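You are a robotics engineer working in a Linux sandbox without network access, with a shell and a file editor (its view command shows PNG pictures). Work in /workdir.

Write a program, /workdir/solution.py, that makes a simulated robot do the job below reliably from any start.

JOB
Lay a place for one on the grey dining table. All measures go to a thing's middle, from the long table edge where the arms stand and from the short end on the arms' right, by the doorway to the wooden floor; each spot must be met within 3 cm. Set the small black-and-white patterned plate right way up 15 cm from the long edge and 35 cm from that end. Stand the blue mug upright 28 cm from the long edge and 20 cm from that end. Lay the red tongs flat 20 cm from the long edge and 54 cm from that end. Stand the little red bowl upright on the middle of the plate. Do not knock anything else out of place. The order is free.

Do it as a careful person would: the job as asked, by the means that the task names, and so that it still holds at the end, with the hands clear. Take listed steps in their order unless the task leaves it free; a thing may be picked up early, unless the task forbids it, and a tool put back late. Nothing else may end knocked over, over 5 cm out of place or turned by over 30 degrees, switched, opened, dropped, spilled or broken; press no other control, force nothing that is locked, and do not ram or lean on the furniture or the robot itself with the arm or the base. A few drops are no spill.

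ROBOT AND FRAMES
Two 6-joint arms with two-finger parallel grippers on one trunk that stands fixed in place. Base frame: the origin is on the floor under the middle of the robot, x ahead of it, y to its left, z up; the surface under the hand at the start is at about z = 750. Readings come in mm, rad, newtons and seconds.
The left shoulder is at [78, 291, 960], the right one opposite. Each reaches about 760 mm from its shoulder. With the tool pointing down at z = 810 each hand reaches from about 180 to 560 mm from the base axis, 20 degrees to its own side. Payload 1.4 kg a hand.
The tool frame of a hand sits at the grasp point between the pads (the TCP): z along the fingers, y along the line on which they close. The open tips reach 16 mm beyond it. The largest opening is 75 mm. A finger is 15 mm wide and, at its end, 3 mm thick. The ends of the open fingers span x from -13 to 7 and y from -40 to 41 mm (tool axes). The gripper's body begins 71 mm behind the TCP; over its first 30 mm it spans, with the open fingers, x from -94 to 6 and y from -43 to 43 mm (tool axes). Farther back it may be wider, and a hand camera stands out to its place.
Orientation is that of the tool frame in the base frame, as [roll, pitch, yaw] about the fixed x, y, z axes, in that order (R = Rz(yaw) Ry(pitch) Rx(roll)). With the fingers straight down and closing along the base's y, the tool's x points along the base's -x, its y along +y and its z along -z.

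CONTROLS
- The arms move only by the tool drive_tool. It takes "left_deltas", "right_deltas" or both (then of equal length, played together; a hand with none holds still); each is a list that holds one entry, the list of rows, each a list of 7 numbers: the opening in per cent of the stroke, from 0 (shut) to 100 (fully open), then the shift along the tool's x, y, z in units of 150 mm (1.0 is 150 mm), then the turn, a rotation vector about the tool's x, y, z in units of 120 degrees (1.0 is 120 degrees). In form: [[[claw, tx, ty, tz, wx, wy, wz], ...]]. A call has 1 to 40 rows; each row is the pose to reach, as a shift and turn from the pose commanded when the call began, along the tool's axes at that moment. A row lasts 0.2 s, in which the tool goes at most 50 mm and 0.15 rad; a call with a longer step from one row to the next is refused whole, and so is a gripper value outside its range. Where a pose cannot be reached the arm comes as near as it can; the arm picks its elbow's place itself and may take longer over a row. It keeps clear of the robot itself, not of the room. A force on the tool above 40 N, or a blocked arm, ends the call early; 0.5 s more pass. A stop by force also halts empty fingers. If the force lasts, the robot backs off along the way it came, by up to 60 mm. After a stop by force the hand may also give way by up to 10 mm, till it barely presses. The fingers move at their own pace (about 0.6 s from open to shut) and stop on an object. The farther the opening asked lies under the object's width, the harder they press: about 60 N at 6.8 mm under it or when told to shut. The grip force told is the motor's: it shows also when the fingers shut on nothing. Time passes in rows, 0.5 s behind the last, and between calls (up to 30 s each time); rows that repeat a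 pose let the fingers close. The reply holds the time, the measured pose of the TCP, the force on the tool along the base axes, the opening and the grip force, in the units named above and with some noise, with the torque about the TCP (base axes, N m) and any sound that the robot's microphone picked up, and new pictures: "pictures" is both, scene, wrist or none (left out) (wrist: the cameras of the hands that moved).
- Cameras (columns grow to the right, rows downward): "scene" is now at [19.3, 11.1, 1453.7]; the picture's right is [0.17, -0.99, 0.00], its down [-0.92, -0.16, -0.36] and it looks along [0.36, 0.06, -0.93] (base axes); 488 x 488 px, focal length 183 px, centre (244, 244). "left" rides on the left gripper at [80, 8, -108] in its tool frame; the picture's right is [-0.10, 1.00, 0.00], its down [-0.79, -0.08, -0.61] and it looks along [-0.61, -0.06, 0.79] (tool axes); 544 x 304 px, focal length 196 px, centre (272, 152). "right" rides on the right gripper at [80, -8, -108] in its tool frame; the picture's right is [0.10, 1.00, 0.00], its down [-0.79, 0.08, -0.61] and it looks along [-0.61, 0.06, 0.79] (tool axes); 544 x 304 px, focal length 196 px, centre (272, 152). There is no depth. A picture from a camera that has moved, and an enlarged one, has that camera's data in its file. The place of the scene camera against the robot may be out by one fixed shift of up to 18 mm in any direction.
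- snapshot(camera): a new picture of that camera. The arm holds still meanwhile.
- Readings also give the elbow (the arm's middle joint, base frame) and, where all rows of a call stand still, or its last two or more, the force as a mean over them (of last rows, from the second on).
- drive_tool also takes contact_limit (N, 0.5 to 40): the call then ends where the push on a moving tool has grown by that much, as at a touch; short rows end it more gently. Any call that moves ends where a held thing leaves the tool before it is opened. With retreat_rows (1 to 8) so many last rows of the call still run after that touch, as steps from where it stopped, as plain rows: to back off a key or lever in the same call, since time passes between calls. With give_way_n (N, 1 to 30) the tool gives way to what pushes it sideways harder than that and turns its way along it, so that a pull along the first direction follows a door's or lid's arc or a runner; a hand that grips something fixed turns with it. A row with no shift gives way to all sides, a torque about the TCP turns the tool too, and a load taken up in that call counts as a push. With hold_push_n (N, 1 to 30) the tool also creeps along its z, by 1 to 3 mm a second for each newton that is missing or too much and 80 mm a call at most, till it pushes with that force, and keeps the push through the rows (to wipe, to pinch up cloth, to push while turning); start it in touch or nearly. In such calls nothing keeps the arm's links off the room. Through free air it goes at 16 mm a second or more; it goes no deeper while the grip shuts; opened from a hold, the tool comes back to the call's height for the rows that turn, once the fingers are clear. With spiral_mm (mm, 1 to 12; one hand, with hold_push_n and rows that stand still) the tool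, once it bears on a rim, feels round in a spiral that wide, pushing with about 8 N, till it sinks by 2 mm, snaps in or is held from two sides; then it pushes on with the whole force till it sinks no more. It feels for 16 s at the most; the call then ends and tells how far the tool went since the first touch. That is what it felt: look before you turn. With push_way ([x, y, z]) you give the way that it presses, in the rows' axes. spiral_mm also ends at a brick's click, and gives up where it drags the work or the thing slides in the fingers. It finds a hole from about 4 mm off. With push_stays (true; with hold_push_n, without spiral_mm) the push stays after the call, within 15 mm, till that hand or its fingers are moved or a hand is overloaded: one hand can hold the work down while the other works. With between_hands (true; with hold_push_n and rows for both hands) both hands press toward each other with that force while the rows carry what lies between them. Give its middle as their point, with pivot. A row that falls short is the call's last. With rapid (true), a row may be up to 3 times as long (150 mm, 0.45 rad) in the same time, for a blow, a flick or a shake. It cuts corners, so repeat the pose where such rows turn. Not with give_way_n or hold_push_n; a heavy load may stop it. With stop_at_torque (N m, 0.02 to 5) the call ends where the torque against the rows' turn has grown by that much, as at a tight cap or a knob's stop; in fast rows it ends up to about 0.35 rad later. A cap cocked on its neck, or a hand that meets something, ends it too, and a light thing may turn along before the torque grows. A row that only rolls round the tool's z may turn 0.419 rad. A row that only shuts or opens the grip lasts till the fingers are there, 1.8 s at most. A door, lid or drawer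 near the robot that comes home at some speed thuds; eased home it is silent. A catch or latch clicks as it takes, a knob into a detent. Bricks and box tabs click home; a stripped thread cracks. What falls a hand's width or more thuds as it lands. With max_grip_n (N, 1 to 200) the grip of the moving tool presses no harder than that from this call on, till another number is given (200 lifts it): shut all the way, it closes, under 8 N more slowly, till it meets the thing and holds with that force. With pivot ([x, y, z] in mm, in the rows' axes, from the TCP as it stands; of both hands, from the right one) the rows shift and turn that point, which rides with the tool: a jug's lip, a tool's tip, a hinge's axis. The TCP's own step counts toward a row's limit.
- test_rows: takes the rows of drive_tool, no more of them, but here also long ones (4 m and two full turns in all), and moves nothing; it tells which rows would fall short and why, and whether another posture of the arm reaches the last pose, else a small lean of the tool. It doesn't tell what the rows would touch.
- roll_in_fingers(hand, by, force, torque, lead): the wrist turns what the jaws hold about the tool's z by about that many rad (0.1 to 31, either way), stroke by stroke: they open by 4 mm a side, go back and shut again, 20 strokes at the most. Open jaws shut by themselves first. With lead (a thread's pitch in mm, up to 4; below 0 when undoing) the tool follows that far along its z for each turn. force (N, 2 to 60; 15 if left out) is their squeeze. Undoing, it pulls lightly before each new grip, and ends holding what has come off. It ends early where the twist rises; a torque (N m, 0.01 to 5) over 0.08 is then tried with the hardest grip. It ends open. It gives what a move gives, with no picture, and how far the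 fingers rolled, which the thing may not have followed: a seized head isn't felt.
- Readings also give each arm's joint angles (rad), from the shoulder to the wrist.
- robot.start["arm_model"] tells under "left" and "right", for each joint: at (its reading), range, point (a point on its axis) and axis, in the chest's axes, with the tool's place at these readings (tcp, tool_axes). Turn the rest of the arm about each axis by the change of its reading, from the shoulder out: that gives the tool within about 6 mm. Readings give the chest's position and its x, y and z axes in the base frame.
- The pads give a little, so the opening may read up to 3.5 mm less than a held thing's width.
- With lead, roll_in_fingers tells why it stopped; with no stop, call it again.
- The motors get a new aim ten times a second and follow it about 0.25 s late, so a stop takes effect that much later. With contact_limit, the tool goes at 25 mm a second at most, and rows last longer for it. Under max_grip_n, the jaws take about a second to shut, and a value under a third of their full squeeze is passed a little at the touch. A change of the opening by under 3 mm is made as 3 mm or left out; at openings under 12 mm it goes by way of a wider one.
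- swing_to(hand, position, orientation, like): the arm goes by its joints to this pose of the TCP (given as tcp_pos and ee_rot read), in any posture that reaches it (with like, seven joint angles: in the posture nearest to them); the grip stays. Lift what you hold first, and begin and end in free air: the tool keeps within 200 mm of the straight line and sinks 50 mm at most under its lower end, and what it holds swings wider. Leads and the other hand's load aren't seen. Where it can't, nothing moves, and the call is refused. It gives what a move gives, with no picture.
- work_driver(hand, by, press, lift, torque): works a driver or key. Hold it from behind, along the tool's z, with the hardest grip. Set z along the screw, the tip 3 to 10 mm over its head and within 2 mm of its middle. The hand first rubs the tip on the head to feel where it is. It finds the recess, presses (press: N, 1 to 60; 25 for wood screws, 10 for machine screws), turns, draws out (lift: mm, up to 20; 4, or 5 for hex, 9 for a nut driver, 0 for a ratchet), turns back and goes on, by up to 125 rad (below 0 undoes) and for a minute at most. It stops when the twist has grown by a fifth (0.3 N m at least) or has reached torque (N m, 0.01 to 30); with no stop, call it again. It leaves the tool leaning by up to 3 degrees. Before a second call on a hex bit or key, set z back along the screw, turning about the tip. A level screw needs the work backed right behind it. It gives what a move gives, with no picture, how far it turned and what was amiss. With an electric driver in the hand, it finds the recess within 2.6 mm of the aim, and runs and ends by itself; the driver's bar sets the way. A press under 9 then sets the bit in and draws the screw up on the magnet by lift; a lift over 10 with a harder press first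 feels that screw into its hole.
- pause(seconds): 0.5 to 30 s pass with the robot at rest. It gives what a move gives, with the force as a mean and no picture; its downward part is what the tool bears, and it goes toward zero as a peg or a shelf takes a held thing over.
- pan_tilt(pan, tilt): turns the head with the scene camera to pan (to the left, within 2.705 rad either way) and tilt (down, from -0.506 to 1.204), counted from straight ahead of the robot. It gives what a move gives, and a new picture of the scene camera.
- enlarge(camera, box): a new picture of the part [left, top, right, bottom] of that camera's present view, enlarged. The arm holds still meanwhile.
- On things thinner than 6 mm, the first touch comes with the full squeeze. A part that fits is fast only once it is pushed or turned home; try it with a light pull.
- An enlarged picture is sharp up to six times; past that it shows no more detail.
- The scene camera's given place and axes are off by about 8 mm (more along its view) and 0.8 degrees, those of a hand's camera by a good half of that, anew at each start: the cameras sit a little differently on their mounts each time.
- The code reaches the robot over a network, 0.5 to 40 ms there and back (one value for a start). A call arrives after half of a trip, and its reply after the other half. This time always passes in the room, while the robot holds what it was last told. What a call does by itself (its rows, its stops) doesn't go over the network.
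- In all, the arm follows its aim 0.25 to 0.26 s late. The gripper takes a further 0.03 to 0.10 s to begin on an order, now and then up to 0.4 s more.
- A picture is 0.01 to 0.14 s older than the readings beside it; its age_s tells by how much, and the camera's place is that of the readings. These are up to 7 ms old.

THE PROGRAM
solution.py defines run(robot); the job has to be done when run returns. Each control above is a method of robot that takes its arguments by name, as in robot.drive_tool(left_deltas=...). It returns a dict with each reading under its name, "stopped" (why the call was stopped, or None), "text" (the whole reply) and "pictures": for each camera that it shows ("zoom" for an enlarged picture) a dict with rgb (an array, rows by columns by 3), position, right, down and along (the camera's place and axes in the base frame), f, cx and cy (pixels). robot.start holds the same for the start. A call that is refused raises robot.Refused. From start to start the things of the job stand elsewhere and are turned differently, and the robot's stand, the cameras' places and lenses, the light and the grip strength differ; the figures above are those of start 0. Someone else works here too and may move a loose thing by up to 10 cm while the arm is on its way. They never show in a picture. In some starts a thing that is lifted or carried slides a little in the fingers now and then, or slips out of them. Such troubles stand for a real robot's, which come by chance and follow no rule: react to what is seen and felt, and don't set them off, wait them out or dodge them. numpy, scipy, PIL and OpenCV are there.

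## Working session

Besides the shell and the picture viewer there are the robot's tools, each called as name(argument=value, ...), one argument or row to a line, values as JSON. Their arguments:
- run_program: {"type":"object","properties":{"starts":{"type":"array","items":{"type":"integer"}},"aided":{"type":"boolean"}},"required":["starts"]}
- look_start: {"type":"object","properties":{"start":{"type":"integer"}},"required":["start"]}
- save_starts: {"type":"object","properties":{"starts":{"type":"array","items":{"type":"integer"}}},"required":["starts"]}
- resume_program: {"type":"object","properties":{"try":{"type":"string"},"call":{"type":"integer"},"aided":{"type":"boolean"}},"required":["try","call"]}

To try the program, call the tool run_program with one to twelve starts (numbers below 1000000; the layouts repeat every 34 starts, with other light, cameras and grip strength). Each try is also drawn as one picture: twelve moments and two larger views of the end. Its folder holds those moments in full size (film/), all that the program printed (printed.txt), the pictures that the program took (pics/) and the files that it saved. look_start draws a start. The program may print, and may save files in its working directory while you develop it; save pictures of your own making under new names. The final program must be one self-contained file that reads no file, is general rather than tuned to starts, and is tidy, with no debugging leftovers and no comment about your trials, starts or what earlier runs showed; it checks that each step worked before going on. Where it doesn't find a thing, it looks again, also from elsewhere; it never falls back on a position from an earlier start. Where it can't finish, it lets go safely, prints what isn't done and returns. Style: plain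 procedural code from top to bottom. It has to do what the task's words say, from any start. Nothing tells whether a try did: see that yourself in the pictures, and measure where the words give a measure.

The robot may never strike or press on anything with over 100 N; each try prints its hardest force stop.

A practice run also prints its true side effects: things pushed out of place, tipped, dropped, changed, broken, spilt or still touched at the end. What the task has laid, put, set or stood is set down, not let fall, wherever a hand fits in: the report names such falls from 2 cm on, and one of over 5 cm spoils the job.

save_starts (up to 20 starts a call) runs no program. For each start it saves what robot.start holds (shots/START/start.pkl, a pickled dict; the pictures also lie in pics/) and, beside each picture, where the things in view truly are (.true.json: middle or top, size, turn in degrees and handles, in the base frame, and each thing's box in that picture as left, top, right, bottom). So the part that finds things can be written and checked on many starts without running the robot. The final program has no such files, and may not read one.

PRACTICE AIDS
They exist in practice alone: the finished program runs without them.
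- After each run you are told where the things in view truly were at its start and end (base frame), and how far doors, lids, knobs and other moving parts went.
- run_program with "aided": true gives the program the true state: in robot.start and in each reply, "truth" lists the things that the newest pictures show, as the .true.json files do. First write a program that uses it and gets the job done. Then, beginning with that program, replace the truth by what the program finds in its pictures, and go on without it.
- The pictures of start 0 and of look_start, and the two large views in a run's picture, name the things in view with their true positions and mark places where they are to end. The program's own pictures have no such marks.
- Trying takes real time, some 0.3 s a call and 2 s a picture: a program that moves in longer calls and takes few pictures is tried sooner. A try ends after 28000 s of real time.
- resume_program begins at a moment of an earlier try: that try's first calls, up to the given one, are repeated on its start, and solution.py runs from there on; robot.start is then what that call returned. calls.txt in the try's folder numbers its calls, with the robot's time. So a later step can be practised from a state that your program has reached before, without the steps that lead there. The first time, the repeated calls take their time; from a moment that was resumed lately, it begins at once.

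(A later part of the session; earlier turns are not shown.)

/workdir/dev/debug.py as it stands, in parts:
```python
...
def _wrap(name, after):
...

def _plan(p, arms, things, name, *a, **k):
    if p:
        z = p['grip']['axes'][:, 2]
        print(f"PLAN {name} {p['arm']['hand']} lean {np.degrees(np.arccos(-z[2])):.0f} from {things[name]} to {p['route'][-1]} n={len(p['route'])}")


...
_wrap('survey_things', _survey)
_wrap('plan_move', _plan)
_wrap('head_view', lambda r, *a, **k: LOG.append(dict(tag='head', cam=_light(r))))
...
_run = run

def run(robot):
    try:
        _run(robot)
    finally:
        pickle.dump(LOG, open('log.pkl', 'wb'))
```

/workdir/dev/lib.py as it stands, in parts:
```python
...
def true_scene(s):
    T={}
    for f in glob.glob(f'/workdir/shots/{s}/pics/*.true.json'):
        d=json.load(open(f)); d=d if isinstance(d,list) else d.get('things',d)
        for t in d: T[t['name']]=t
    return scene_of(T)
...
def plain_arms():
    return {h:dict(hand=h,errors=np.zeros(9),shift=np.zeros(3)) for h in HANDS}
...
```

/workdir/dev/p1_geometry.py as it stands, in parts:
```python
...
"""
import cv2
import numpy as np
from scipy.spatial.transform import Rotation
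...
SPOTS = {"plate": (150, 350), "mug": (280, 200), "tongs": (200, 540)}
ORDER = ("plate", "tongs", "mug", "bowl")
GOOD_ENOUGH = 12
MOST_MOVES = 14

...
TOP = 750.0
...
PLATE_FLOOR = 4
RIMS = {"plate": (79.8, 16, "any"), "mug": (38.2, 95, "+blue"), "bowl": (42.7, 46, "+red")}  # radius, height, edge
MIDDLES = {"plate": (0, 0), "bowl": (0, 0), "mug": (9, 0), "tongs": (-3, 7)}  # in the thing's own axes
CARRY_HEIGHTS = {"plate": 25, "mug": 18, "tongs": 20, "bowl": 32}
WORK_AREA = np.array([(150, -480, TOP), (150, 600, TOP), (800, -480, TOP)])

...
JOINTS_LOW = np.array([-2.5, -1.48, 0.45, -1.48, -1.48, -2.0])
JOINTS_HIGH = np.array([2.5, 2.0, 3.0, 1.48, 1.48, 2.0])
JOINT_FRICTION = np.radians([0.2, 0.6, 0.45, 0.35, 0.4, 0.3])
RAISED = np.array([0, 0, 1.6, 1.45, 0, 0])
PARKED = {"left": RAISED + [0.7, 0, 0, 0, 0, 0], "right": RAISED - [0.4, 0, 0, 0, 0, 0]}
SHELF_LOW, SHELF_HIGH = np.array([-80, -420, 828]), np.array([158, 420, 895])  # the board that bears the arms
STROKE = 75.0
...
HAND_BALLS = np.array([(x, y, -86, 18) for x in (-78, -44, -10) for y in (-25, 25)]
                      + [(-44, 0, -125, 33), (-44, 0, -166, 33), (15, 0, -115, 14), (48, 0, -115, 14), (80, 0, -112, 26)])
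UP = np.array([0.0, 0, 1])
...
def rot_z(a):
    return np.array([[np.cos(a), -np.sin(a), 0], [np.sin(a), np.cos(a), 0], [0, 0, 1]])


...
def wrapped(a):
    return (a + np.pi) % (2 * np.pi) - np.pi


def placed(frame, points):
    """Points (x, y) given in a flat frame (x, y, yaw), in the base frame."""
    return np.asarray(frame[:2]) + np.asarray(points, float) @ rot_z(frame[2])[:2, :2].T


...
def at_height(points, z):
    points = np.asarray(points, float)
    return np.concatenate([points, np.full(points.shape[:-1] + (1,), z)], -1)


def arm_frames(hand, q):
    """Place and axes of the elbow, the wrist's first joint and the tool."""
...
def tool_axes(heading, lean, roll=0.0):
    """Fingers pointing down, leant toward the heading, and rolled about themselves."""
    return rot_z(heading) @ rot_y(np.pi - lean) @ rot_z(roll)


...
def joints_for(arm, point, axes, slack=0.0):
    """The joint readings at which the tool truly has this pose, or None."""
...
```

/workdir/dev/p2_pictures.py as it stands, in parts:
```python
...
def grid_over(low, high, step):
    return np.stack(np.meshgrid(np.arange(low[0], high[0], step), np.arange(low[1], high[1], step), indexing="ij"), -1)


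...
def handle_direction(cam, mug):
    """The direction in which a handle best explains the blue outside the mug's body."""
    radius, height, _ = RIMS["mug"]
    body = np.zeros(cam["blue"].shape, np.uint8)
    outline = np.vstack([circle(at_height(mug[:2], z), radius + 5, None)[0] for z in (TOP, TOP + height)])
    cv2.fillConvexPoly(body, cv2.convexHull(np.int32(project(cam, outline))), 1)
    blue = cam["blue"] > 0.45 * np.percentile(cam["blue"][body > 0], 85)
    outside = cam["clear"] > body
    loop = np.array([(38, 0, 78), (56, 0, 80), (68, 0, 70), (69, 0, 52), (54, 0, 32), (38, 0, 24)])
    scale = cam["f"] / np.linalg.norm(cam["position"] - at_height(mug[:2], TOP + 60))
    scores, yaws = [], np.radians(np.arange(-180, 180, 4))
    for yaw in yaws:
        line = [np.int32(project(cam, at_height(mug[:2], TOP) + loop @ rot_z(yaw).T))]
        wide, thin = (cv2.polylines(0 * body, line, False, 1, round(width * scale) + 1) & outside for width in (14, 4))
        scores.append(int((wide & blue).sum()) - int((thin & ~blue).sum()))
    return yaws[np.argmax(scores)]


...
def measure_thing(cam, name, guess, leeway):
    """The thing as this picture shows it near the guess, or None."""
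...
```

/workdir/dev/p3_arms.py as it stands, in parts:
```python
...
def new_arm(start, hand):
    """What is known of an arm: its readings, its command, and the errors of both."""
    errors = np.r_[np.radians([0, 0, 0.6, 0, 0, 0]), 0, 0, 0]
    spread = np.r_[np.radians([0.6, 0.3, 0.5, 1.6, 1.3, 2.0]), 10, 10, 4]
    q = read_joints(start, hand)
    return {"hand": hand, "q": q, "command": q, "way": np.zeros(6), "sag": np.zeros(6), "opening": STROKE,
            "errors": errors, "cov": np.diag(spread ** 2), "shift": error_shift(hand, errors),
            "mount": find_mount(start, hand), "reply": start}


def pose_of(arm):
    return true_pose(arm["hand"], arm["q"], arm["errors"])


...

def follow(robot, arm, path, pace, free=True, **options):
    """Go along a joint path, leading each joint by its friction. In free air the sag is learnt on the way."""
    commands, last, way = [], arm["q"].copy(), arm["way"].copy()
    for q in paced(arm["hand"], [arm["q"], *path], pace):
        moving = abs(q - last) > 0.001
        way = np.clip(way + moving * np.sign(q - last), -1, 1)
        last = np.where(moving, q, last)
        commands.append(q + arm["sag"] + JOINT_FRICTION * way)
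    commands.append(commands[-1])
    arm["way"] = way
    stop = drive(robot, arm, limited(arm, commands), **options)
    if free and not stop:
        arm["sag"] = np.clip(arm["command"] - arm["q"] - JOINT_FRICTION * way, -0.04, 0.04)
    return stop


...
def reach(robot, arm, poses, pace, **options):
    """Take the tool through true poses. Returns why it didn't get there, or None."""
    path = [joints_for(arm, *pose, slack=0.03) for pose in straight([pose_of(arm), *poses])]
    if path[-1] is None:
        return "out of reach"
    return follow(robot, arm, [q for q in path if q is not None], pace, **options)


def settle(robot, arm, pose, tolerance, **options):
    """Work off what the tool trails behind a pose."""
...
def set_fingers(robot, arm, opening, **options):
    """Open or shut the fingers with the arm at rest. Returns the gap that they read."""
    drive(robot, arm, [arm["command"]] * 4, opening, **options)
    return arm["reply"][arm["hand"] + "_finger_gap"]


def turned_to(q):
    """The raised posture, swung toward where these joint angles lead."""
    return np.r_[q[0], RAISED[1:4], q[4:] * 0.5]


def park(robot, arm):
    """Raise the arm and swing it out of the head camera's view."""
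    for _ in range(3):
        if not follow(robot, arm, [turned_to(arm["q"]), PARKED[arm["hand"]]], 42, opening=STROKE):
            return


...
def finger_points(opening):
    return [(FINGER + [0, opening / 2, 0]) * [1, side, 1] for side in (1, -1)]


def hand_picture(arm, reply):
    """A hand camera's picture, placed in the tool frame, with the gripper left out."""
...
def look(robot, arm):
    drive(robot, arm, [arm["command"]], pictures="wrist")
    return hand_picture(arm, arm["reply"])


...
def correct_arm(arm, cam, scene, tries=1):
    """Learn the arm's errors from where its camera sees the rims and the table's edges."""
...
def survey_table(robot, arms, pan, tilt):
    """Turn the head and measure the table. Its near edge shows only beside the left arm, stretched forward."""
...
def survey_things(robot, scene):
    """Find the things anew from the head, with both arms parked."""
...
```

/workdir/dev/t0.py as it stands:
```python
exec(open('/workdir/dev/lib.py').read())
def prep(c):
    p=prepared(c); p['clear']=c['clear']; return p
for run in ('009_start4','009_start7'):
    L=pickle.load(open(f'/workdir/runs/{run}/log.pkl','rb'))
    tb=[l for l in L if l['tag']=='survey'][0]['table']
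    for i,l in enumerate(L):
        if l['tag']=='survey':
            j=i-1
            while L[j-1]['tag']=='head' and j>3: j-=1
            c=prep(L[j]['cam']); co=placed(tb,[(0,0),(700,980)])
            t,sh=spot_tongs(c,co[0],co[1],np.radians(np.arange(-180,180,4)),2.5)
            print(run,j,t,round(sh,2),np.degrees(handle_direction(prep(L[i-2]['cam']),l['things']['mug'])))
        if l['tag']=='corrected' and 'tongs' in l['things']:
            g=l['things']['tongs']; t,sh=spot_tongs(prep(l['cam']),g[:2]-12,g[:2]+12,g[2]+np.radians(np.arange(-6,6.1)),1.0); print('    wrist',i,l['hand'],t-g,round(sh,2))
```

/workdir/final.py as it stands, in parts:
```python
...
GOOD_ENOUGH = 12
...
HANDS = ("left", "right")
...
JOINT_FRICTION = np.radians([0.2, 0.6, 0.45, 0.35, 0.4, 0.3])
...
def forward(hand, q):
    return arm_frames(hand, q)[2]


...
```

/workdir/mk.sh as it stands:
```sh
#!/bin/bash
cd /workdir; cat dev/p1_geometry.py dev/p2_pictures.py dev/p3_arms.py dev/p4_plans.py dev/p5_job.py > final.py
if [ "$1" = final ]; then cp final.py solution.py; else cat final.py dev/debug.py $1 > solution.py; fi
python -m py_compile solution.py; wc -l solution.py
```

```bash
cd /workdir; python - <<'E'
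s=open('dev/p2_pictures.py').read()
s=s.replace('''cam["blue"] > 0.45 * np.percentile(cam["blue"][body > 0], 85)''','''cam["blue"] > max(0.3, 0.28 * np.percentile(cam["blue"][body > 0], 85))''')
open('dev/p2_pictures.py','w').write(s)
s=open('dev/p1_geometry.py').read()
s=s.replace('''import cv2
''','''from itertools import combinations

import cv2
''')
s=s.replace('''WORK_AREA =''','''WEIGHTS = {"plate": 2.0, "mug": 2.5, "tongs": 1.0, "bowl": 1.6}  # N
WORK_AREA =''')
s=s.replace('''RAISED = np''','''JOINT_STIFFNESS = np.array([80, 80, 80, 10, 10, 10]) * 1000  # N mm per rad
RAISED = np''')
open('dev/p1_geometry.py','w').write(s)
E
python dev/t0.py | grep -v wrist
cat > dev/p4_plans.py <<'E'
# ---------------------------------------------------------------- planning a move

def posts_of(name, thing):
    """Upright cylinders (x, y, radius, top) that enclose a thing."""
    if name == "tongs":
        posts = [(x, 0, max(12, 26 + 0.107 * x), 30) for x in range(-138, 120, 20)]
    else:
        posts = [(0, 0, RIMS[name][0] + 2, RIMS[name][1])] + [(52, 0, 10, 88), (66, 0, 11, 88)] * (name == "mug")
    posts = np.array(posts, float)
    return np.c_[placed(thing, posts[:, :2]), posts[:, 2], posts[:, 3] + thing[3]]


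def posts_except(things, *names):
    return np.vstack([np.zeros((0, 4))] + [posts_of(name, thing) for name, thing in things.items() if name not in names])


def arm_balls(arm, q, opening):
    """Balls (x, y, z, radius) that enclose the arm and the hand, and points on the fingers."""
    (elbow, _), (wrist, wrist_axes), (point, axes) = arm_frames(arm["hand"], q + arm["errors"][:6])
    links = [*np.linspace(elbow, wrist, 6), wrist + wrist_axes @ [-45, 0, 74], wrist + wrist_axes @ [-45, 0, 35]]
    centres = np.vstack([point + HAND_BALLS[:, :3] @ axes.T, links]) + arm["shift"]
    fingers = point + np.vstack(finger_points(opening)) @ axes.T + arm["shift"]
    return np.c_[centres, np.r_[HAND_BALLS[:, 3], [38] * 6, 32, 25]], np.c_[fingers, np.full(len(fingers), 2)]


def ball_gap(balls, posts):
    """The least gap between balls and posts."""
    beside = np.linalg.norm(balls[:, None, :2] - posts[:, :2], axis=-1) - posts[:, 2]
    above = balls[:, 2:3] - posts[:, 3]
    gaps = np.where((beside > 0) & (above > 0), np.hypot(beside, above), np.maximum(beside, above))
    return (gaps - balls[:, 3:]).min(initial=999)


def side_gap(posts, others):
    """The least gap, seen from above, between two sets of posts."""
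    return (np.linalg.norm(posts[:, None, :2] - others[:, :2], axis=-1) - posts[:, 2:3] - others[:, 2]).min(initial=999)


def arm_gap(arm, q, opening, others, handled):
    """How far the arm stays from the shelf, the table and the things. The fingers may touch the handled thing."""
    body, fingers = arm_balls(arm, q, opening)
    balls = np.vstack([body, fingers])
    outside = np.maximum(np.maximum(SHELF_LOW - balls[:, :3], balls[:, :3] - SHELF_HIGH), 0)
    mug_handle = handled[1:] if len(handled) == 3 else handled[:0]
    return min(ball_gap(balls, others), ball_gap(body, handled), ball_gap(fingers, mug_handle),
               (np.linalg.norm(outside, axis=1) - balls[:, 3]).min(), (body[:, 2] - body[:, 3]).min() - TOP + 8)


def thing_gap(name, place, things):
    """How far a thing at this place is from the others, and from the shelf if it is too tall for it."""
    posts = posts_of(name, place)
    to_shelf = (posts[:, 0] - posts[:, 2]).min() - SHELF_HIGH[0] if name == "mug" else 999
    return min(side_gap(posts, posts_except(things, name, "plate" if name == "bowl" else None)), to_shelf)


def dipped(axes, depth):
    """The TCP's offset from a point at which the fingers are to dip by depth, evenly on both sides of it."""
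    corners = np.array([(5, 0, -50), (5, 0, 16), (-11.5, 0, 16), (-62, 0, -45)])
    outline = np.vstack([np.linspace(a, b, 30) for a, b in zip(corners, corners[1:])]) @ axes.T
    level = outline[:, 2].min() + depth
    ahead = np.cross(axes[:, 1], UP)
    span = outline[outline[:, 2] < level] @ ahead
    return -ahead * (span.min() + span.max()) / 2 - level * UP


def grips_for(name):
    """Ways to take a thing, in its own frame: the tool's pose, the opening, the way out and a cost.

    The plate is taken by its rim, one finger sliding in under it; the tongs across both legs;
    the mug and the bowl, which are wider than the stroke, by their wall.
    """
    grips = []
    if name == "plate":
        for heading in np.radians(np.arange(0, 360, 6)):
            for side in (1, -1):
                axes, ahead = tool_axes(heading, np.radians(65), side * np.pi / 2), rot_z(heading)[:, 0]
                lower_tip = axes @ [-7, -np.sign(axes[2, 1]) * 16, 16]
                grips.append({"point": -ahead * (RIMS[name][0] - 16) + 0.5 * UP - lower_tip, "axes": axes, "opening": 26,
                              "way": [-ahead * 32, -ahead * 32 + 40 * UP], "cost": 0})
    elif name == "tongs":
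        for heading in (0, np.pi):
            for lean in (-30, -15, 0, 15, 30, 45):
                axes = tool_axes(heading, np.radians(lean))
                grips.append({"point": np.array([-32, 0, 28]) + dipped(axes, 22), "axes": axes, "opening": STROKE,
                              "way": [65 * UP], "cost": abs(lean - 8) * 0.3})
    else:
        radius, height, _ = RIMS[name]
        for lean in (0, 15, 30, 45, 58):
            offset = dipped(tool_axes(0, np.radians(lean)), 24 if name == "mug" else 21)
            for heading in np.radians(np.arange(0, 360, 15)):
                for side in (1, -1):
                    point = rot_z(heading) @ (offset + [0, side * (radius - 1), height])
                    grips.append({"point": point, "axes": tool_axes(heading, np.radians(lean)), "opening": 40,
                                  "way": [60 * UP], "cost": abs(lean - 10) * 0.3})
    return grips


def tool_at(grip, thing, offset=(0, 0, 0)):
    """The tool's pose for a grip on a thing at this place; the offset is in the thing's axes."""
    turn = rot_z(thing[2])
    return at_height(thing[:2], thing[3]) + turn @ (grip["point"] + offset), turn @ grip["axes"]


def lifted(name, place):
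    return np.r_[place[:3], TOP + CARRY_HEIGHTS[name]]


def stand_worth(arm, grip, name, place, others):
    """How well the hand can come to a thing at this place: well clear, off the joints' ends, not twisted."""
    worths = []
    for offset in (np.zeros(3), *grip["way"]):
        q = joints_for(arm, *tool_at(grip, place, offset))
        gap = -1 if q is None else arm_gap(arm, q, grip["opening"], others, posts_of(name, place))
        if gap < LEAST_GAP:
            return -np.inf
        leeway = np.minimum(q - JOINTS_LOW, JOINTS_HIGH - q).min()
        worths.append(min(gap, 30) + 60 * min(leeway, 0.25) - 3 * abs(q[4]) - abs(q[5]))
    return min(worths) - grip["cost"]


def way_down(arm, grip, place):
    """Joint path from the raised posture, by a place high over a thing, to where the hand hovers before it."""
    hover = joints_for(arm, *tool_at(grip, place, grip["way"][-1]), slack=0.2)
    high = joints_for(arm, *tool_at(grip, place, grip["way"][-1] + 70 * UP))
    return [turned_to(hover), 0.6 * hover + 0.4 * turned_to(hover) if high is None else high, hover]


def postures_down(arm, grip, place):
    path = way_down(arm, grip, place)
    return [q for a, b in zip(path, path[1:]) for q in np.linspace(a, b, 6)]


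def carry_route(arm, grip, name, goal, things):
    """Places through which a thing can be carried low over the table, or None."""
    start, others = things[name], posts_except(things, name)
    across = rot_z(np.pi / 2)[:2, :2] @ (goal - start)[:2] / max(np.linalg.norm((goal - start)[:2]), 1)
    detours = [(0.5, 0)] + [(t, side * far) for far in (50, 100, 160, 230) for t in (0.5, 0.15, 0.85) for side in (1, -1)]
    at_ends = min(thing_gap(name, place, things) for place in (start, goal))
    for wanted in (20, LEAST_GAP):
        for t, far in detours:
            via = start + (goal - start) * t + np.r_[across * far, 0, 0]
            route = np.vstack([np.linspace(a, b, 2 + int(np.linalg.norm((b - a)[:3] * [1, 1, 120]) / 20))[1:]
                               for a, b in ((start, via), (via, goal))])
            for place in (lifted(name, place) for place in route):
                q = joints_for(arm, *tool_at(grip, place))
                if (q is None or thing_gap(name, place, things) < min(wanted, at_ends - 1)
                        or arm_gap(arm, q, 10, others, others[:0]) < min(wanted, 12)):
                    break
            else:
                return route
    return None


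def plan_move(arms, things, name, goals):
    """The best way to bring a thing to one of the goals (x, y, yaw, foot height), or None."""
    thing, others = things[name], posts_except(things, name)
    goals = [goal for goal in goals if thing_gap(name, goal, things) > LEAST_GAP]
    if not goals or (name == "plate" and bowl_on_plate(things)):
        return None
    options = []
    for arm in arms.values():
        picks = [(stand_worth(arm, grip, name, thing, others), grip) for grip in grips_for(name)]
        for pick, grip in sorted(picks, key=lambda pick: -pick[0])[:16]:
            for goal in goals if pick > -np.inf else ():
                turn = wrapped(goal[2] - thing[2])
                value = pick + stand_worth(arm, grip, name, goal, others)
                value -= 5 * abs(turn) + 0.05 * np.linalg.norm((goal - thing)[:2])
                if value > -np.inf:
                    options.append((value, arm, grip, np.r_[goal[:2], thing[2] + turn, goal[3]]))
    for value, arm, grip, goal in sorted(options, key=lambda option: -option[0])[:40]:
        clear = all(arm_gap(arm, q, grip["opening"], np.vstack([others, posts_of(name, place)]), others[:0]) >= LEAST_GAP
                    for place in (thing, goal) for q in postures_down(arm, grip, place))
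        route = carry_route(arm, grip, name, goal, things) if clear else None
        if route is not None:
            return {"name": name, "arm": arm, "grip": grip, "start": thing, "route": route, "value": value}
    return None


def room_taken(plan):
    """The balls that the arm and the posts that the thing sweep in a move."""
    arm, grip, name, places = plan["arm"], plan["grip"], plan["name"], [plan["start"], *plan["route"]]
    postures = [joints_for(arm, *tool_at(grip, lifted(name, place)), slack=0.2) for place in places]
    for place in (places[0], places[-1]):
        postures += postures_down(arm, grip, place) + [joints_for(arm, *tool_at(grip, place, at)) for at in (0, grip["way"][0])]
    balls = [part for q in postures if q is not None for part in arm_balls(arm, q, grip["opening"])]
    return np.vstack(balls), np.vstack([posts_of(name, place) for place in places])


def bowl_on_plate(things):
    return {"bowl", "plate"} <= set(things) and np.linalg.norm((things["bowl"] - things["plate"])[:2]) < 105


def spot_of(scene, name):
    """Where a thing's middle belongs."""
    return scene["things"]["plate"][:2] if name == "bowl" else placed(scene["table"], SPOTS[name])


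def goals_of(scene, name):
    yaws = scene["table"][2] + np.radians(np.arange(0, 360, {"tongs": 180, "plate": 6}.get(name, 15)))
    foot = TOP + PLATE_FLOOR * (name == "bowl")
    return [np.r_[spot_of(scene, name) - placed((0, 0, yaw), MIDDLES[name]), yaw, foot] for yaw in yaws]


def miss_of(scene, name):
    """How far a thing is from its spot."""
    things = scene["things"]
    if name not in things or (name == "bowl" and "plate" not in things):
        return np.inf
    return np.linalg.norm(placed(things[name], MIDDLES[name]) - spot_of(scene, name))


def plan_aside(arms, scene, name, room):
    """A move that takes a thing out of the room that another move needs: to its own spot, or else to a free one."""
    things = scene["things"]
    spots = placed(scene["table"], grid_over((130, 100), (500, 900), 45).reshape(-1, 2))
    spots = spots[np.argsort(np.linalg.norm(spots - things[name][:2], axis=1))]
    aside = [np.r_[spot, things[name][2] + turn, TOP] for spot in spots for turn in ((0,) if name == "tongs" else (0, 0.5, -0.5))]
    for goals in ([] if name == "bowl" else goals_of(scene, name), aside):
        goals = [goal for goal in goals if ball_gap(room[0], posts_of(name, goal)) > 30
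                 and side_gap(room[1], posts_of(name, goal)) > 30 and side_gap(posts_of(name, goal), posts_except(things, name)) > 25]
        plan = plan_move(arms, things, name, goals[:60])
        if plan:
            return plan
    return None


def plan_toward(arms, scene, name):
    """The move that sets a thing in its place, or one that makes room for that; None if there is neither."""
    things, goals = scene["things"], goals_of(scene, name)
    direct = plan_move(arms, things, name, goals)
    if direct:
        return direct
    others = [other for other in ("tongs", "mug", "bowl", "plate") if other in things and other != name]
    for count in (1, 2, 3):
        for hindering in combinations(others, count):
            wanted = plan_move(arms, {key: thing for key, thing in things.items() if key not in hindering}, name, goals)
            for other in hindering if wanted else ():
                plan = plan_aside(arms, scene, other, room_taken(wanted))
                if plan:
                    return plan
    return None


def next_plan(arms, scene, undone):
    for name in undone:
        if miss_of(scene, name) < np.inf and not (name == "bowl" and "plate" in undone):
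            plan = plan_toward(arms, scene, name)
            if plan:
                return plan
    return None


E
sed -i 's/^MOST_MOVES = 14/MOST_MOVES = 14\nLEAST_GAP = 7/' dev/p1_geometry.py
cat > dev/tp.py <<'E'
import sys
exec(open('/workdir/dev/lib.py').read())
for s in range(34):
    sc=true_scene(s); arms=plain_arms(); out=[]; t0=time.time()
    for k in range(8):
        und=[n for n in ORDER if miss_of(sc,n)>12]
        p=next_plan(arms,sc,und)
        if not p: break
        sc['things'][p['name']]=p['route'][-1]
        out.append(f"{p['name']}{'' if miss_of(sc,p['name'])<5 else '*'}:{p['arm']['hand'][0]} {p['value']:.0f}")
    print(s,' | '.join(out),'LEFT:',und,f'{time.time()-t0:.1f}s')
E
python dev/tp.py
```

```text
009_start4 3 [510.1 279.1   0.  750. ] 0.99 0.0
009_start4 19 [510.1 279.1   0.  750. ] 0.99 0.0
009_start4 33 [432.6 179.1   0.  750. ] 0.83 0.0
009_start4 46 [430.1 179.1   0.  750. ] 0.81 12.000000000000002
009_start4 59 [432.6 179.1   0.  750. ] 0.84 12.000000000000002
009_start7 3 [420.1 350.1   0.  750. ] 0.99 0.0
009_start7 15 [420.1 350.1   0.  750. ] 0.99 0.0
009_start7 29 [420.1 350.1   0.  750. ] 0.99 0.0
009_start7 39 [420.1 350.1   0.  750. ] 0.99 0.0
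009_start7 49 [420.1 350.1   0.  750. ] 0.99 0.0
009_start7 63 [362.6 147.6  -0.1 750. ] 0.84 0.0
009_start7 76 [362.6 147.6  -0.1 750. ] 0.84 -12.000000000000002
0 plate:l 55 | tongs:l 71 | mug:r 77 | bowl:l 34 LEFT: [] 0.8s
1 tongs*:l 80 | plate:l 65 | tongs:l 70 | mug:r 81 | bowl:r 42 LEFT: [] 1.3s
2 tongs*:l 78 | plate:l 65 | tongs:l 70 | mug:r 69 | bowl:r 40 LEFT: [] 1.2s
3 tongs*:l 78 | plate:l 63 | tongs:l 67 | mug:r 81 | bowl:r 38 LEFT: [] 1.4s
4 plate:r 63 | tongs:l 79 | mug:r 81 | bowl:l 33 LEFT: [] 0.6s
5 plate:r 68 | tongs:l 76 | mug:r 79 | bowl:r 47 LEFT: [] 0.6s
6 mug*:r 72 | plate:r 62 | tongs:l 68 | mug:r 80 | bowl:l 42 LEFT: [] 1.7s
7 plate:r 67 | tongs:l 74 | mug:r 77 | bowl:r 41 LEFT: [] 0.7s
8 tongs*:l 76 | plate:l 65 | tongs:l 70 | mug:r 80 | bowl:r 44 LEFT: [] 1.3s
9 plate:l 38 | tongs:l 72 | mug:r 78 | bowl:r 44 LEFT: [] 0.7s
10 mug*:r 80 | plate:r 65 | tongs:l 78 | mug:r 81 | bowl:r 34 LEFT: [] 1.7s
11 plate:l 53 | tongs:l 80 | mug:r 73 | bowl:l 9 LEFT: [] 0.4s
12 plate:r 63 | tongs:l 70 | mug:r 80 | bowl:r 42 LEFT: [] 0.6s
13 tongs*:l 67 | plate:l 64 | tongs:l 58 | mug:r 73 | bowl:l 52 LEFT: [] 1.0s
14 plate:l 57 | tongs:l 73 | mug:r 76 | bowl:r 42 LEFT: [] 0.7s
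15 tongs*:l 78 | plate:l 65 | tongs:l 69 | mug:r 81 | bowl:l 38 LEFT: [] 1.2s
16 tongs*:l 71 | plate:l 64 | tongs:l 67 | mug:r 81 | bowl:r 45 LEFT: [] 1.2s
17 plate:l 55 | tongs:l 73 | mug:r 82 | bowl:r 34 LEFT: [] 0.7s
18 plate:r 56 | tongs:l 79 | mug:r 72 | bowl:r 10 LEFT: [] 0.5s
19 tongs*:l 81 | plate:l 66 | tongs:l 69 | mug:r 75 | bowl:l 33 LEFT: [] 1.0s
20 tongs*:l 53 | plate:l 66 | tongs:l 69 | mug:r 82 | bowl:r 45 LEFT: [] 1.2s
21 tongs*:l 78 | plate:l 63 | tongs:l 52 | mug:r 74 | bowl:r 39 LEFT: [] 1.1s
22 plate:r 60 | tongs:l 73 | mug:r 73 | bowl:r 11 LEFT: [] 1.2s
23 plate:l 43 | tongs:l 75 | mug:r 72 | bowl:r 35 LEFT: [] 0.6s
24 plate:l 65 | tongs:l 75 | mug:r 83 | bowl:r 29 LEFT: [] 0.6s
25 plate:r 63 | tongs:l 73 | mug:r 76 | bowl:r 41 LEFT: [] 0.7s
26 plate:r 65 | tongs:l 74 | mug:r 82 | bowl:r 34 LEFT: [] 0.7s
27 tongs*:l 65 | plate:l 63 | tongs:l 67 | mug:r 71 | bowl:l 43 LEFT: [] 1.5s
28 plate:l 61 | tongs:l 72 | mug:r 78 | bowl:r 46 LEFT: [] 0.8s
29 tongs*:l 76 | plate:l 66 | tongs:l 60 | mug:r 72 | bowl:r 50 LEFT: [] 1.2s
30 plate:l 50 | tongs:l 76 | mug:r 78 | bowl:l 44 LEFT: [] 0.7s
31 plate:r 66 | tongs:l 73 | mug:r 80 | bowl:l 37 LEFT: [] 0.7s
32 tongs*:l 61 | plate:l 63 | tongs:l 70 | mug:r 81 | bowl:r 59 LEFT: [] 1.4s
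33 plate:r 63 | tongs:l 73 | mug:r 79 | bowl:r 42 LEFT: [] 0.8s
```

```bash
cd /workdir; python - <<'E'
s=open('dev/p3_arms.py').read()
s=s.replace('''"sag": np.zeros(6), "opening": STROKE,
''','''"sag": np.zeros(6), "opening": STROKE,
            "weight": 0.0, "load_at": np.zeros(3),
''')
s=s.replace('''def follow(robot''','''def lead(arm, q, way):
    """How far each joint's command must lead it, against its friction and the load in the hand."""
    poses = [forward(arm["hand"], q + step) for step in np.vstack([np.zeros(6), 1e-3 * np.eye(6)])]
    heights = np.array([(point + axes @ arm["load_at"])[2] for point, axes in poses])
    return JOINT_FRICTION * way + arm["weight"] * (heights[1:] - heights[0]) * 1e3 / JOINT_STIFFNESS


def follow(robot''')
s=s.replace('''commands.append(q + arm["sag"] + JOINT_FRICTION * way)''','''commands.append(q + arm["sag"] + lead(arm, q, way))''')
s=s.replace('''arm["sag"] = np.clip(arm["command"] - arm["q"] - JOINT_FRICTION * way, -0.04, 0.04)''','''arm["sag"] = np.clip(arm["command"] - arm["q"] - lead(arm, arm["q"], way), -0.04, 0.04)''')
s=s.replace('''"""Go along a joint path, leading each joint by its friction. In free air the sag is learnt on the way."""''','''"""Go along a joint path. In free air, what the arm still trails is learnt for the next move."""''')
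open('dev/p3_arms.py','w').write(s)
E
cat > dev/p5_job.py <<'E'
# ---------------------------------------------------------------- doing a move

def sight(robot, arm, scene, name, tries=1):
    """The thing as the hand's camera sees it; None if it is no longer where it was."""
    view = correct_arm(arm, look(robot, arm), scene, tries)
    return measure_thing(view, name, scene["things"][name], 12)


def take(robot, scene, plan):
    """Grip a thing and lift it. Returns what went wrong, or None."""
    arm, name, grip, thing = plan["arm"], plan["name"], plan["grip"], plan["start"]
    stop = follow(robot, arm, way_down(arm, grip, thing)[:2], 42, opening=grip["opening"])
    if stop:
        return stop
    sight(robot, arm, scene, name, tries=10)
    stop = reach(robot, arm, [tool_at(grip, thing, grip["way"][-1])], 20)
    if stop:
        return stop
    seen = sight(robot, arm, scene, name, tries=3)
    if seen is None:
        return "it is no longer there"
    for offset in (*grip["way"][-2::-1], np.zeros(3)):
        pose = tool_at(grip, seen, offset)
        stop = reach(robot, arm, [pose], 10) or settle(robot, arm, pose, 2.5)
        if stop:
            return stop
    look(robot, arm)
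    if set_fingers(robot, arm, 0) < 1.5:
        return "the fingers shut on nothing"
    look(robot, arm)
    point, axes = pose_of(arm)
    arm.update(weight=WEIGHTS[name], load_at=axes.T @ (at_height(seen[:2], point[2]) - point), unloaded_sag=arm["sag"])
    pose = tool_at(grip, lifted(name, seen))
    stop = reach(robot, arm, [pose], 8) or settle(robot, arm, pose, 5)
    look(robot, arm)
    return stop


def put(robot, scene, plan):
    arm, name, grip, goal = plan["arm"], plan["name"], plan["grip"], plan["route"][-1]
    poses = [tool_at(grip, lifted(name, place)) for place in plan["route"]]
    stop = reach(robot, arm, poses, 18) or settle(robot, arm, poses[-1], 4)
    look(robot, arm)
    stop = stop or reach(robot, arm, [tool_at(grip, goal, 2 * UP)], 5, free=False)
    if stop:
        return stop
    arm.update(weight=0.0, sag=arm["unloaded_sag"])
    stop = reach(robot, arm, [tool_at(grip, goal, -2 * UP)], 5, free=False)
    look(robot, arm)
    return stop


def let_go(robot, plan):
    arm, grip = plan["arm"], plan["grip"]
    arm["weight"] = 0.0
    set_fingers(robot, arm, grip["opening"])
    point, axes = pose_of(arm)
    turn = axes @ grip["axes"].T
    heading = rot_z(np.arctan2(turn[1, 0] - turn[0, 1], turn[0, 0] + turn[1, 1]))
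    reach(robot, arm, [(point + heading @ offset, axes) for offset in grip["way"]], 12, free=False)
    high = joints_for(arm, point + heading @ grip["way"][-1] + 70 * UP, axes)
    if high is not None:
        follow(robot, arm, [high], 25)
    park(robot, arm)


def run(robot):
    arms = {hand: new_arm(robot.start, hand) for hand in HANDS}
    first_looks = [(arm, arm["q"], hand_picture(arm, robot.start)) for arm in arms.values()]
    park(robot, arms["right"])
    scene = survey_table(robot, arms, 0.2, 1.05)
    survey_things(robot, scene)
    for arm, q, cam in first_looks:
        now, arm["q"] = arm["q"], q
        correct_arm(arm, cam, scene, 20)
        arm["q"] = now
    for _ in range(9):
        undone = [name for name in ORDER if miss_of(scene, name) > GOOD_ENOUGH]
        plan = next_plan(arms, scene, undone)
        if plan is None:
            break
        trouble = take(robot, scene, plan) or put(robot, scene, plan)
        print("RESULT", plan["name"], trouble or "set down")
        let_go(robot, plan)
        survey_things(robot, scene)
    print("Not done:", [name for name in ORDER if miss_of(scene, name) > GOOD_ENOUGH])
E
python - <<'E'
s=open('/workdir/dev/debug.py').read()
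s=s.replace("def _plan(p, arms, things, name, *a, **k):\n    if p:\n","def _plan(p, arms, scene, *a, **k):\n    if p:\n        name, things = p['name'], scene['things']\n")
s=s.replace("_wrap('plan_move', _plan)","_wrap('next_plan', _plan)")
s=s.replace('''def run(robot):
    try:
        _run(robot)
    finally:
''','''_OUT = []
_print = print


def print(*a, **k):
    _OUT.append(' '.join(str(x) for x in a))


def run(robot):
    try:
        _run(robot)
    finally:
        open('trace.txt', 'w').write('\\n'.join(_OUT) + '\\n')
        _print(' | '.join(l[:150].replace('RESULT ', '') for l in _OUT if l.startswith(('RESULT', 'Not done', 'Done', 'NOTE'))))
''')
open('/workdir/dev/debug.py','w').write(s)
E
./mk.sh
```

```text
1052 solution.py
```

run_program(
  starts=[0,1,2,3,6,9,11,13,18,20,22,27],
)

```text
start 0: the program ran to its end; ended at 174 s after 127 calls; force stops 0; side effects: none; picture: runs/010_start0/film.png
truly, at the start (base frame, mm): side plate middle [334.0, 150.0, 758.0], turned 3.0 degrees; dining table middle [638.0, 340.0, 375.0], turned 0.0 degrees; mug middle [331.0, -264.0, 797.0], turned 0.0 degrees; tongs middle [358.0, 473.0, 765.0], turned 0.0 degrees; ramekin middle [611.0, -49.0, 773.0], turned -73.0 degrees
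truly, at the end (base frame, mm): side plate middle [323.0, 8.0, 758.0], turned -2.0 degrees; dining table middle [638.0, 340.0, 375.0], turned 0.0 degrees; mug middle [452.0, -147.0, 797.0], turned -7.0 degrees; tongs middle [370.0, 208.0, 765.0], turned -1.0 degrees; ramekin middle [329.0, 5.0, 778.0], turned -74.0 degrees
plate set down | tongs set down | mug it is no longer there | mug set down | bowl set down | Not done: []

start 1: the program ran to its end; ended at 225 s after 161 calls; force stops 0; side effects: none; picture: runs/010_start1/film.png
truly, at the start (base frame, mm): side plate middle [430.0, 50.0, 758.0], turned 0.0 degrees; dining table middle [638.0, 240.0, 375.0], turned 0.0 degrees; mug middle [399.0, -339.0, 797.0], turned 0.0 degrees; tongs middle [351.0, 290.0, 765.0], turned 0.0 degrees; ramekin middle [608.0, -124.0, 773.0], turned -79.0 degrees
truly, at the end (base frame, mm): side plate middle [320.0, -95.0, 758.0], turned 0.0 degrees; dining table middle [638.0, 240.0, 375.0], turned 0.0 degrees; mug middle [454.0, -241.0, 797.0], turned -3.0 degrees; tongs middle [376.0, 108.0, 765.0], turned 1.0 degrees; ramekin middle [321.0, -90.0, 778.0], turned -48.0 degrees; rag ball middle [386.0, 779.0, 808.0]
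tongs set down | plate set down | tongs stopped in row 8 (left hand): the held thing left the tool; the commanded pose is now the measured one | tongs set down | mug set down | bowl set down | Not done: ['bowl']

start 2: the program crashed; ended at 172 s after 143 calls; force stops 0; side effects: none; picture: runs/010_start2/film.png
truly, at the start (base frame, mm): side plate middle [430.0, 50.0, 758.0], turned 0.0 degrees; dining table middle [638.0, 240.0, 375.0], turned 0.0 degrees; mug middle [242.0, -275.0, 797.0], turned 0.0 degrees; tongs middle [394.0, 252.0, 765.0], turned 0.0 degrees; ramekin middle [635.0, -166.0, 773.0], turned 74.0 degrees
truly, at the end (base frame, mm): side plate middle [321.0, -95.0, 758.0], turned 1.0 degrees; dining table middle [638.0, 240.0, 375.0], turned 0.0 degrees; mug middle [242.0, -275.0, 797.0], turned 0.0 degrees; tongs middle [374.0, 114.0, 765.0], turned 2.0 degrees; ramekin middle [635.0, -166.0, 773.0], turned 74.0 degrees; rag ball middle [386.0, 779.0, 808.0]
tongs set down | plate set down | tongs set down | mug the fingers shut on nothing | mug it is no longer there | mug it is no longer there | bowl it is no longer there
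Traceback (most recent call last):
  File "solution.py", line 1048, in run
    _run(robot)
    ~~~~^^^^^^^
  File "solution.py", line 962, in run
    trouble = take(robot, scene, plan) or put(robot, scene, plan)
              ~~~~^^^^^^^^^^^^^^^^^^^^
  File "solution.py", line 896, in take
    stop = reach(robot, arm, [tool_at(grip, thing, grip["way"][-1])], 20)
  File "solution.py", line 499, in reach
    return follow(robot, arm, [q for q in path if q is not None], pace, **options)
  File "solution.py", line 468, in follow
    stop = drive(robot, arm, limited(arm, commands), **options)
  File "solution.py", line 981, in outer
    r = inner(*a, **k)
  File "solution.py", line 431, in drive
    reply = robot.drive_tool(**{hand + "_deltas": [np.array(rows).tolist()]}, pictures=pictures, **options)
Refused: row 1 steps farther than a row can; nothing moved

start 3: the program ran to its end; ended at 214 s after 152 calls; force stops 0; side effects: none; picture: runs/010_start3/film.png
truly, at the start (base frame, mm): side plate middle [442.0, 174.0, 758.0], turned 86.0 degrees; dining table middle [638.0, 340.0, 375.0], turned 0.0 degrees; mug middle [384.0, -227.0, 797.0], turned 0.0 degrees; tongs middle [465.0, 407.0, 765.0], turned 0.0 degrees; ramekin middle [573.0, -58.0, 773.0], turned 101.0 degrees
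truly, at the end (base frame, mm): side plate middle [318.0, 10.0, 758.0], turned 86.0 degrees; dining table middle [638.0, 340.0, 375.0], turned 0.0 degrees; mug middle [457.0, -145.0, 797.0], turned -2.0 degrees; tongs middle [367.0, 207.0, 765.0], turned 1.0 degrees; ramekin middle [320.0, 13.0, 778.0], turned 82.0 degrees
tongs it is no longer there | tongs set down | plate set down | tongs set down | mug set down | bowl set down | Not done: ['bowl']

start 6: the program ran to its end; ended at 219 s after 152 calls; force stops 0; side effects: none; picture: runs/010_start6/film.png
truly, at the start (base frame, mm): side plate middle [385.0, 147.0, 758.0], turned -83.0 degrees; dining table middle [588.0, 290.0, 375.0], turned 0.0 degrees; mug middle [296.0, -206.0, 797.0], turned 0.0 degrees; tongs middle [399.0, 280.0, 765.0], turned 0.0 degrees; ramekin middle [560.0, -28.0, 773.0], turned -26.0 degrees
truly, at the end (base frame, mm): side plate middle [270.0, -36.0, 758.0], turned -71.0 degrees; dining table middle [588.0, 290.0, 375.0], turned 0.0 degrees; mug middle [402.0, -197.0, 797.0], turned -20.0 degrees; tongs middle [326.0, 162.0, 765.0], turned -1.0 degrees; ramekin middle [269.0, -40.0, 778.0], turned -23.0 degrees; rag ball middle [336.0, 829.0, 808.0]
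mug it is no longer there | mug set down | plate set down | tongs set down | mug set down | bowl set down | Not done: ['bowl']

start 9: the program ran to its end; ended at 155 s after 110 calls; force stops 0; side effects: none; picture: runs/010_start9/film.png
truly, at the start (base frame, mm): side plate middle [435.0, 151.0, 758.0], turned 86.0 degrees; dining table middle [638.0, 290.0, 375.0], turned 0.0 degrees; mug middle [325.0, -215.0, 797.0], turned 0.0 degrees; tongs middle [425.0, 394.0, 765.0], turned 0.0 degrees; ramekin middle [596.0, -51.0, 773.0], turned 53.0 degrees
truly, at the end (base frame, mm): side plate middle [319.0, -42.0, 758.0], turned 43.0 degrees; dining table middle [638.0, 290.0, 375.0], turned 0.0 degrees; mug middle [455.0, -194.0, 797.0], turned -8.0 degrees; tongs middle [373.0, 160.0, 765.0], turned 3.0 degrees; ramekin middle [315.0, -46.0, 778.0], turned 50.0 degrees
plate set down | tongs set down | mug set down | bowl set down | Not done: []

start 11: the program ran to its end; ended at 149 s after 108 calls; force stops 0; side effects: none; picture: runs/010_start11/film.png
truly, at the start (base frame, mm): side plate middle [426.0, 193.0, 758.0], turned 178.0 degrees; dining table middle [738.0, 390.0, 375.0], turned 0.0 degrees; mug middle [326.0, -173.0, 797.0], turned 0.0 degrees; tongs middle [405.0, 336.0, 765.0], turned 0.0 degrees; ramekin middle [696.0, 4.0, 773.0], turned 110.0 degrees
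truly, at the end (base frame, mm): side plate middle [426.0, 65.0, 758.0], turned 160.0 degrees; dining table middle [738.0, 390.0, 375.0], turned 0.0 degrees; mug middle [558.0, -94.0, 797.0], turned -7.0 degrees; tongs middle [476.0, 264.0, 765.0], turned -1.0 degrees; ramekin middle [696.0, 4.0, 773.0], turned 110.0 degrees; left sliding door middle [28.0, -687.0, 1085.0], slid to 0.0 (shut 775.0, open 0.0)
truly, parts that move: left sliding door slides from 775 (shut) to 0 (open) mm: 0 at the start, 0 to 0 on the way, 0 at the end
plate set down | tongs it is no longer there | tongs set down | mug set down | bowl out of reach | Not done: ['bowl']

start 13: the program crashed; ended at 216 s after 172 calls; force stops 0; side effects: none; picture: runs/010_start13/film.png
truly, at the start (base frame, mm): side plate middle [246.0, 143.0, 758.0], turned 94.0 degrees; dining table middle [588.0, 290.0, 375.0], turned 0.0 degrees; mug middle [260.0, -291.0, 797.0], turned 0.0 degrees; tongs middle [326.0, 316.0, 765.0], turned 0.0 degrees; ramekin middle [548.0, 55.0, 773.0], turned -142.0 degrees
truly, at the end (base frame, mm): side plate middle [263.0, -47.0, 758.0], turned 97.0 degrees; dining table middle [588.0, 290.0, 375.0], turned 0.0 degrees; mug middle [393.0, -198.0, 797.0], turned -19.0 degrees; tongs middle [325.0, 161.0, 765.0], turned 1.0 degrees; ramekin middle [548.0, 55.0, 773.0], turned -142.0 degrees; rag ball middle [336.0, 829.0, 808.0]
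tongs set down | plate set down | tongs it is no longer there | tongs set down | mug set down | mug the fingers shut on nothing | mug the fingers shut on nothing
Traceback (most recent call last):
  File "solution.py", line 1048, in run
    _run(robot)
    ~~~~^^^^^^^
  File "solution.py", line 962, in run
    trouble = take(robot, scene, plan) or put(robot, scene, plan)
              ~~~~^^^^^^^^^^^^^^^^^^^^
  File "solution.py", line 892, in take
    stop = follow(robot, arm, way_down(arm, grip, thing)[:2], 42, opening=grip["opening"])
  File "solution.py", line 468, in follow
    stop = drive(robot, arm, limited(arm, commands), **options)
  File "solution.py", line 981, in outer
    r = inner(*a, **k)
  File "solution.py", line 431, in drive
    reply = robot.drive_tool(**{hand + "_deltas": [np.array(rows).tolist()]}, pictures=pictures, **options)
Refused: row 6 steps farther than a row can; nothing moved

start 18: the program ran to its end; ended at 186 s after 123 calls; force stops 0; side effects: none; picture: runs/010_start18/film.png
truly, at the start (base frame, mm): side plate middle [456.0, 79.0, 758.0], turned 95.0 degrees; dining table middle [738.0, 290.0, 375.0], turned 0.0 degrees; mug middle [323.0, -237.0, 797.0], turned 0.0 degrees; tongs middle [524.0, 254.0, 765.0], turned 0.0 degrees; ramekin middle [672.0, -2.0, 773.0], turned 92.0 degrees
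truly, at the end (base frame, mm): side plate middle [422.0, -43.0, 758.0], turned 0.0 degrees; dining table middle [738.0, 290.0, 375.0], turned 0.0 degrees; mug middle [557.0, -190.0, 797.0], turned 2.0 degrees; tongs middle [470.0, 161.0, 765.0], turned 1.0 degrees; ramekin middle [432.0, -41.0, 778.0], turned 85.0 degrees
plate set down | tongs set down | mug set down | bowl it is no longer there | bowl set down | Not done: []

start 20: the program ran to its end; ended at 223 s after 156 calls; force stops 0; side effects: none; picture: runs/010_start20/film.png
truly, at the start (base frame, mm): side plate middle [396.0, 95.0, 758.0], turned -171.0 degrees; dining table middle [638.0, 290.0, 375.0], turned 0.0 degrees; mug middle [412.0, -264.0, 797.0], turned 0.0 degrees; tongs middle [474.0, 236.0, 765.0], turned 0.0 degrees; ramekin middle [570.0, -50.0, 773.0], turned -163.0 degrees
truly, at the end (base frame, mm): side plate middle [325.0, -40.0, 758.0], turned -169.0 degrees; dining table middle [638.0, 290.0, 375.0], turned 0.0 degrees; mug middle [454.0, -195.0, 797.0], turned -7.0 degrees; tongs middle [375.0, 160.0, 765.0], turned 0.0 degrees; ramekin middle [330.0, -39.0, 778.0], turned -167.0 degrees
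tongs the fingers shut on nothing | tongs set down | plate set down | tongs set down | mug set down | bowl set down | Not done: ['bowl']

start 22: the program ran to its end; ended at 160 s after 113 calls; force stops 0; side effects: none; picture: runs/010_start22/film.png
truly, at the start (base frame, mm): side plate middle [481.0, 220.0, 758.0], turned -97.0 degrees; dining table middle [688.0, 340.0, 375.0], turned 0.0 degrees; mug middle [329.0, -286.0, 797.0], turned 0.0 degrees; tongs middle [428.0, 443.0, 765.0], turned 0.0 degrees; ramekin middle [645.0, -107.0, 773.0], turned 127.0 degrees; rag ball middle [436.0, 879.0, 808.0]; rag ball middle [547.0, 873.0, 803.0]
truly, at the end (base frame, mm): side plate middle [368.0, 15.0, 758.0], turned -74.0 degrees; dining table middle [688.0, 340.0, 375.0], turned 0.0 degrees; mug middle [506.0, -148.0, 797.0], turned -5.0 degrees; tongs middle [424.0, 207.0, 765.0], turned 1.0 degrees; ramekin middle [368.0, 15.0, 778.0], turned 127.0 degrees
plate set down | tongs set down | mug set down | bowl set down | Not done: []

start 27: the program ran to its end; ended at 221 s after 153 calls; force stops 0; side effects: none; picture: runs/010_start27/film.png
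truly, at the start (base frame, mm): side plate middle [429.0, 134.0, 758.0], turned 172.0 degrees; dining table middle [638.0, 290.0, 375.0], turned 0.0 degrees; mug middle [252.0, -257.0, 797.0], turned 0.0 degrees; tongs middle [444.0, 291.0, 765.0], turned 0.0 degrees; ramekin middle [594.0, 42.0, 773.0], turned -166.0 degrees
truly, at the end (base frame, mm): side plate middle [321.0, -40.0, 758.0], turned 172.0 degrees; dining table middle [638.0, 290.0, 375.0], turned 0.0 degrees; mug middle [453.0, -188.0, 797.0], turned -4.0 degrees; tongs middle [373.0, 158.0, 765.0], turned -1.0 degrees; ramekin middle [321.0, -39.0, 778.0], turned -165.0 degrees
tongs set down | plate set down | tongs the fingers shut on nothing | tongs set down | mug set down | bowl set down | Not done: ['bowl']
```

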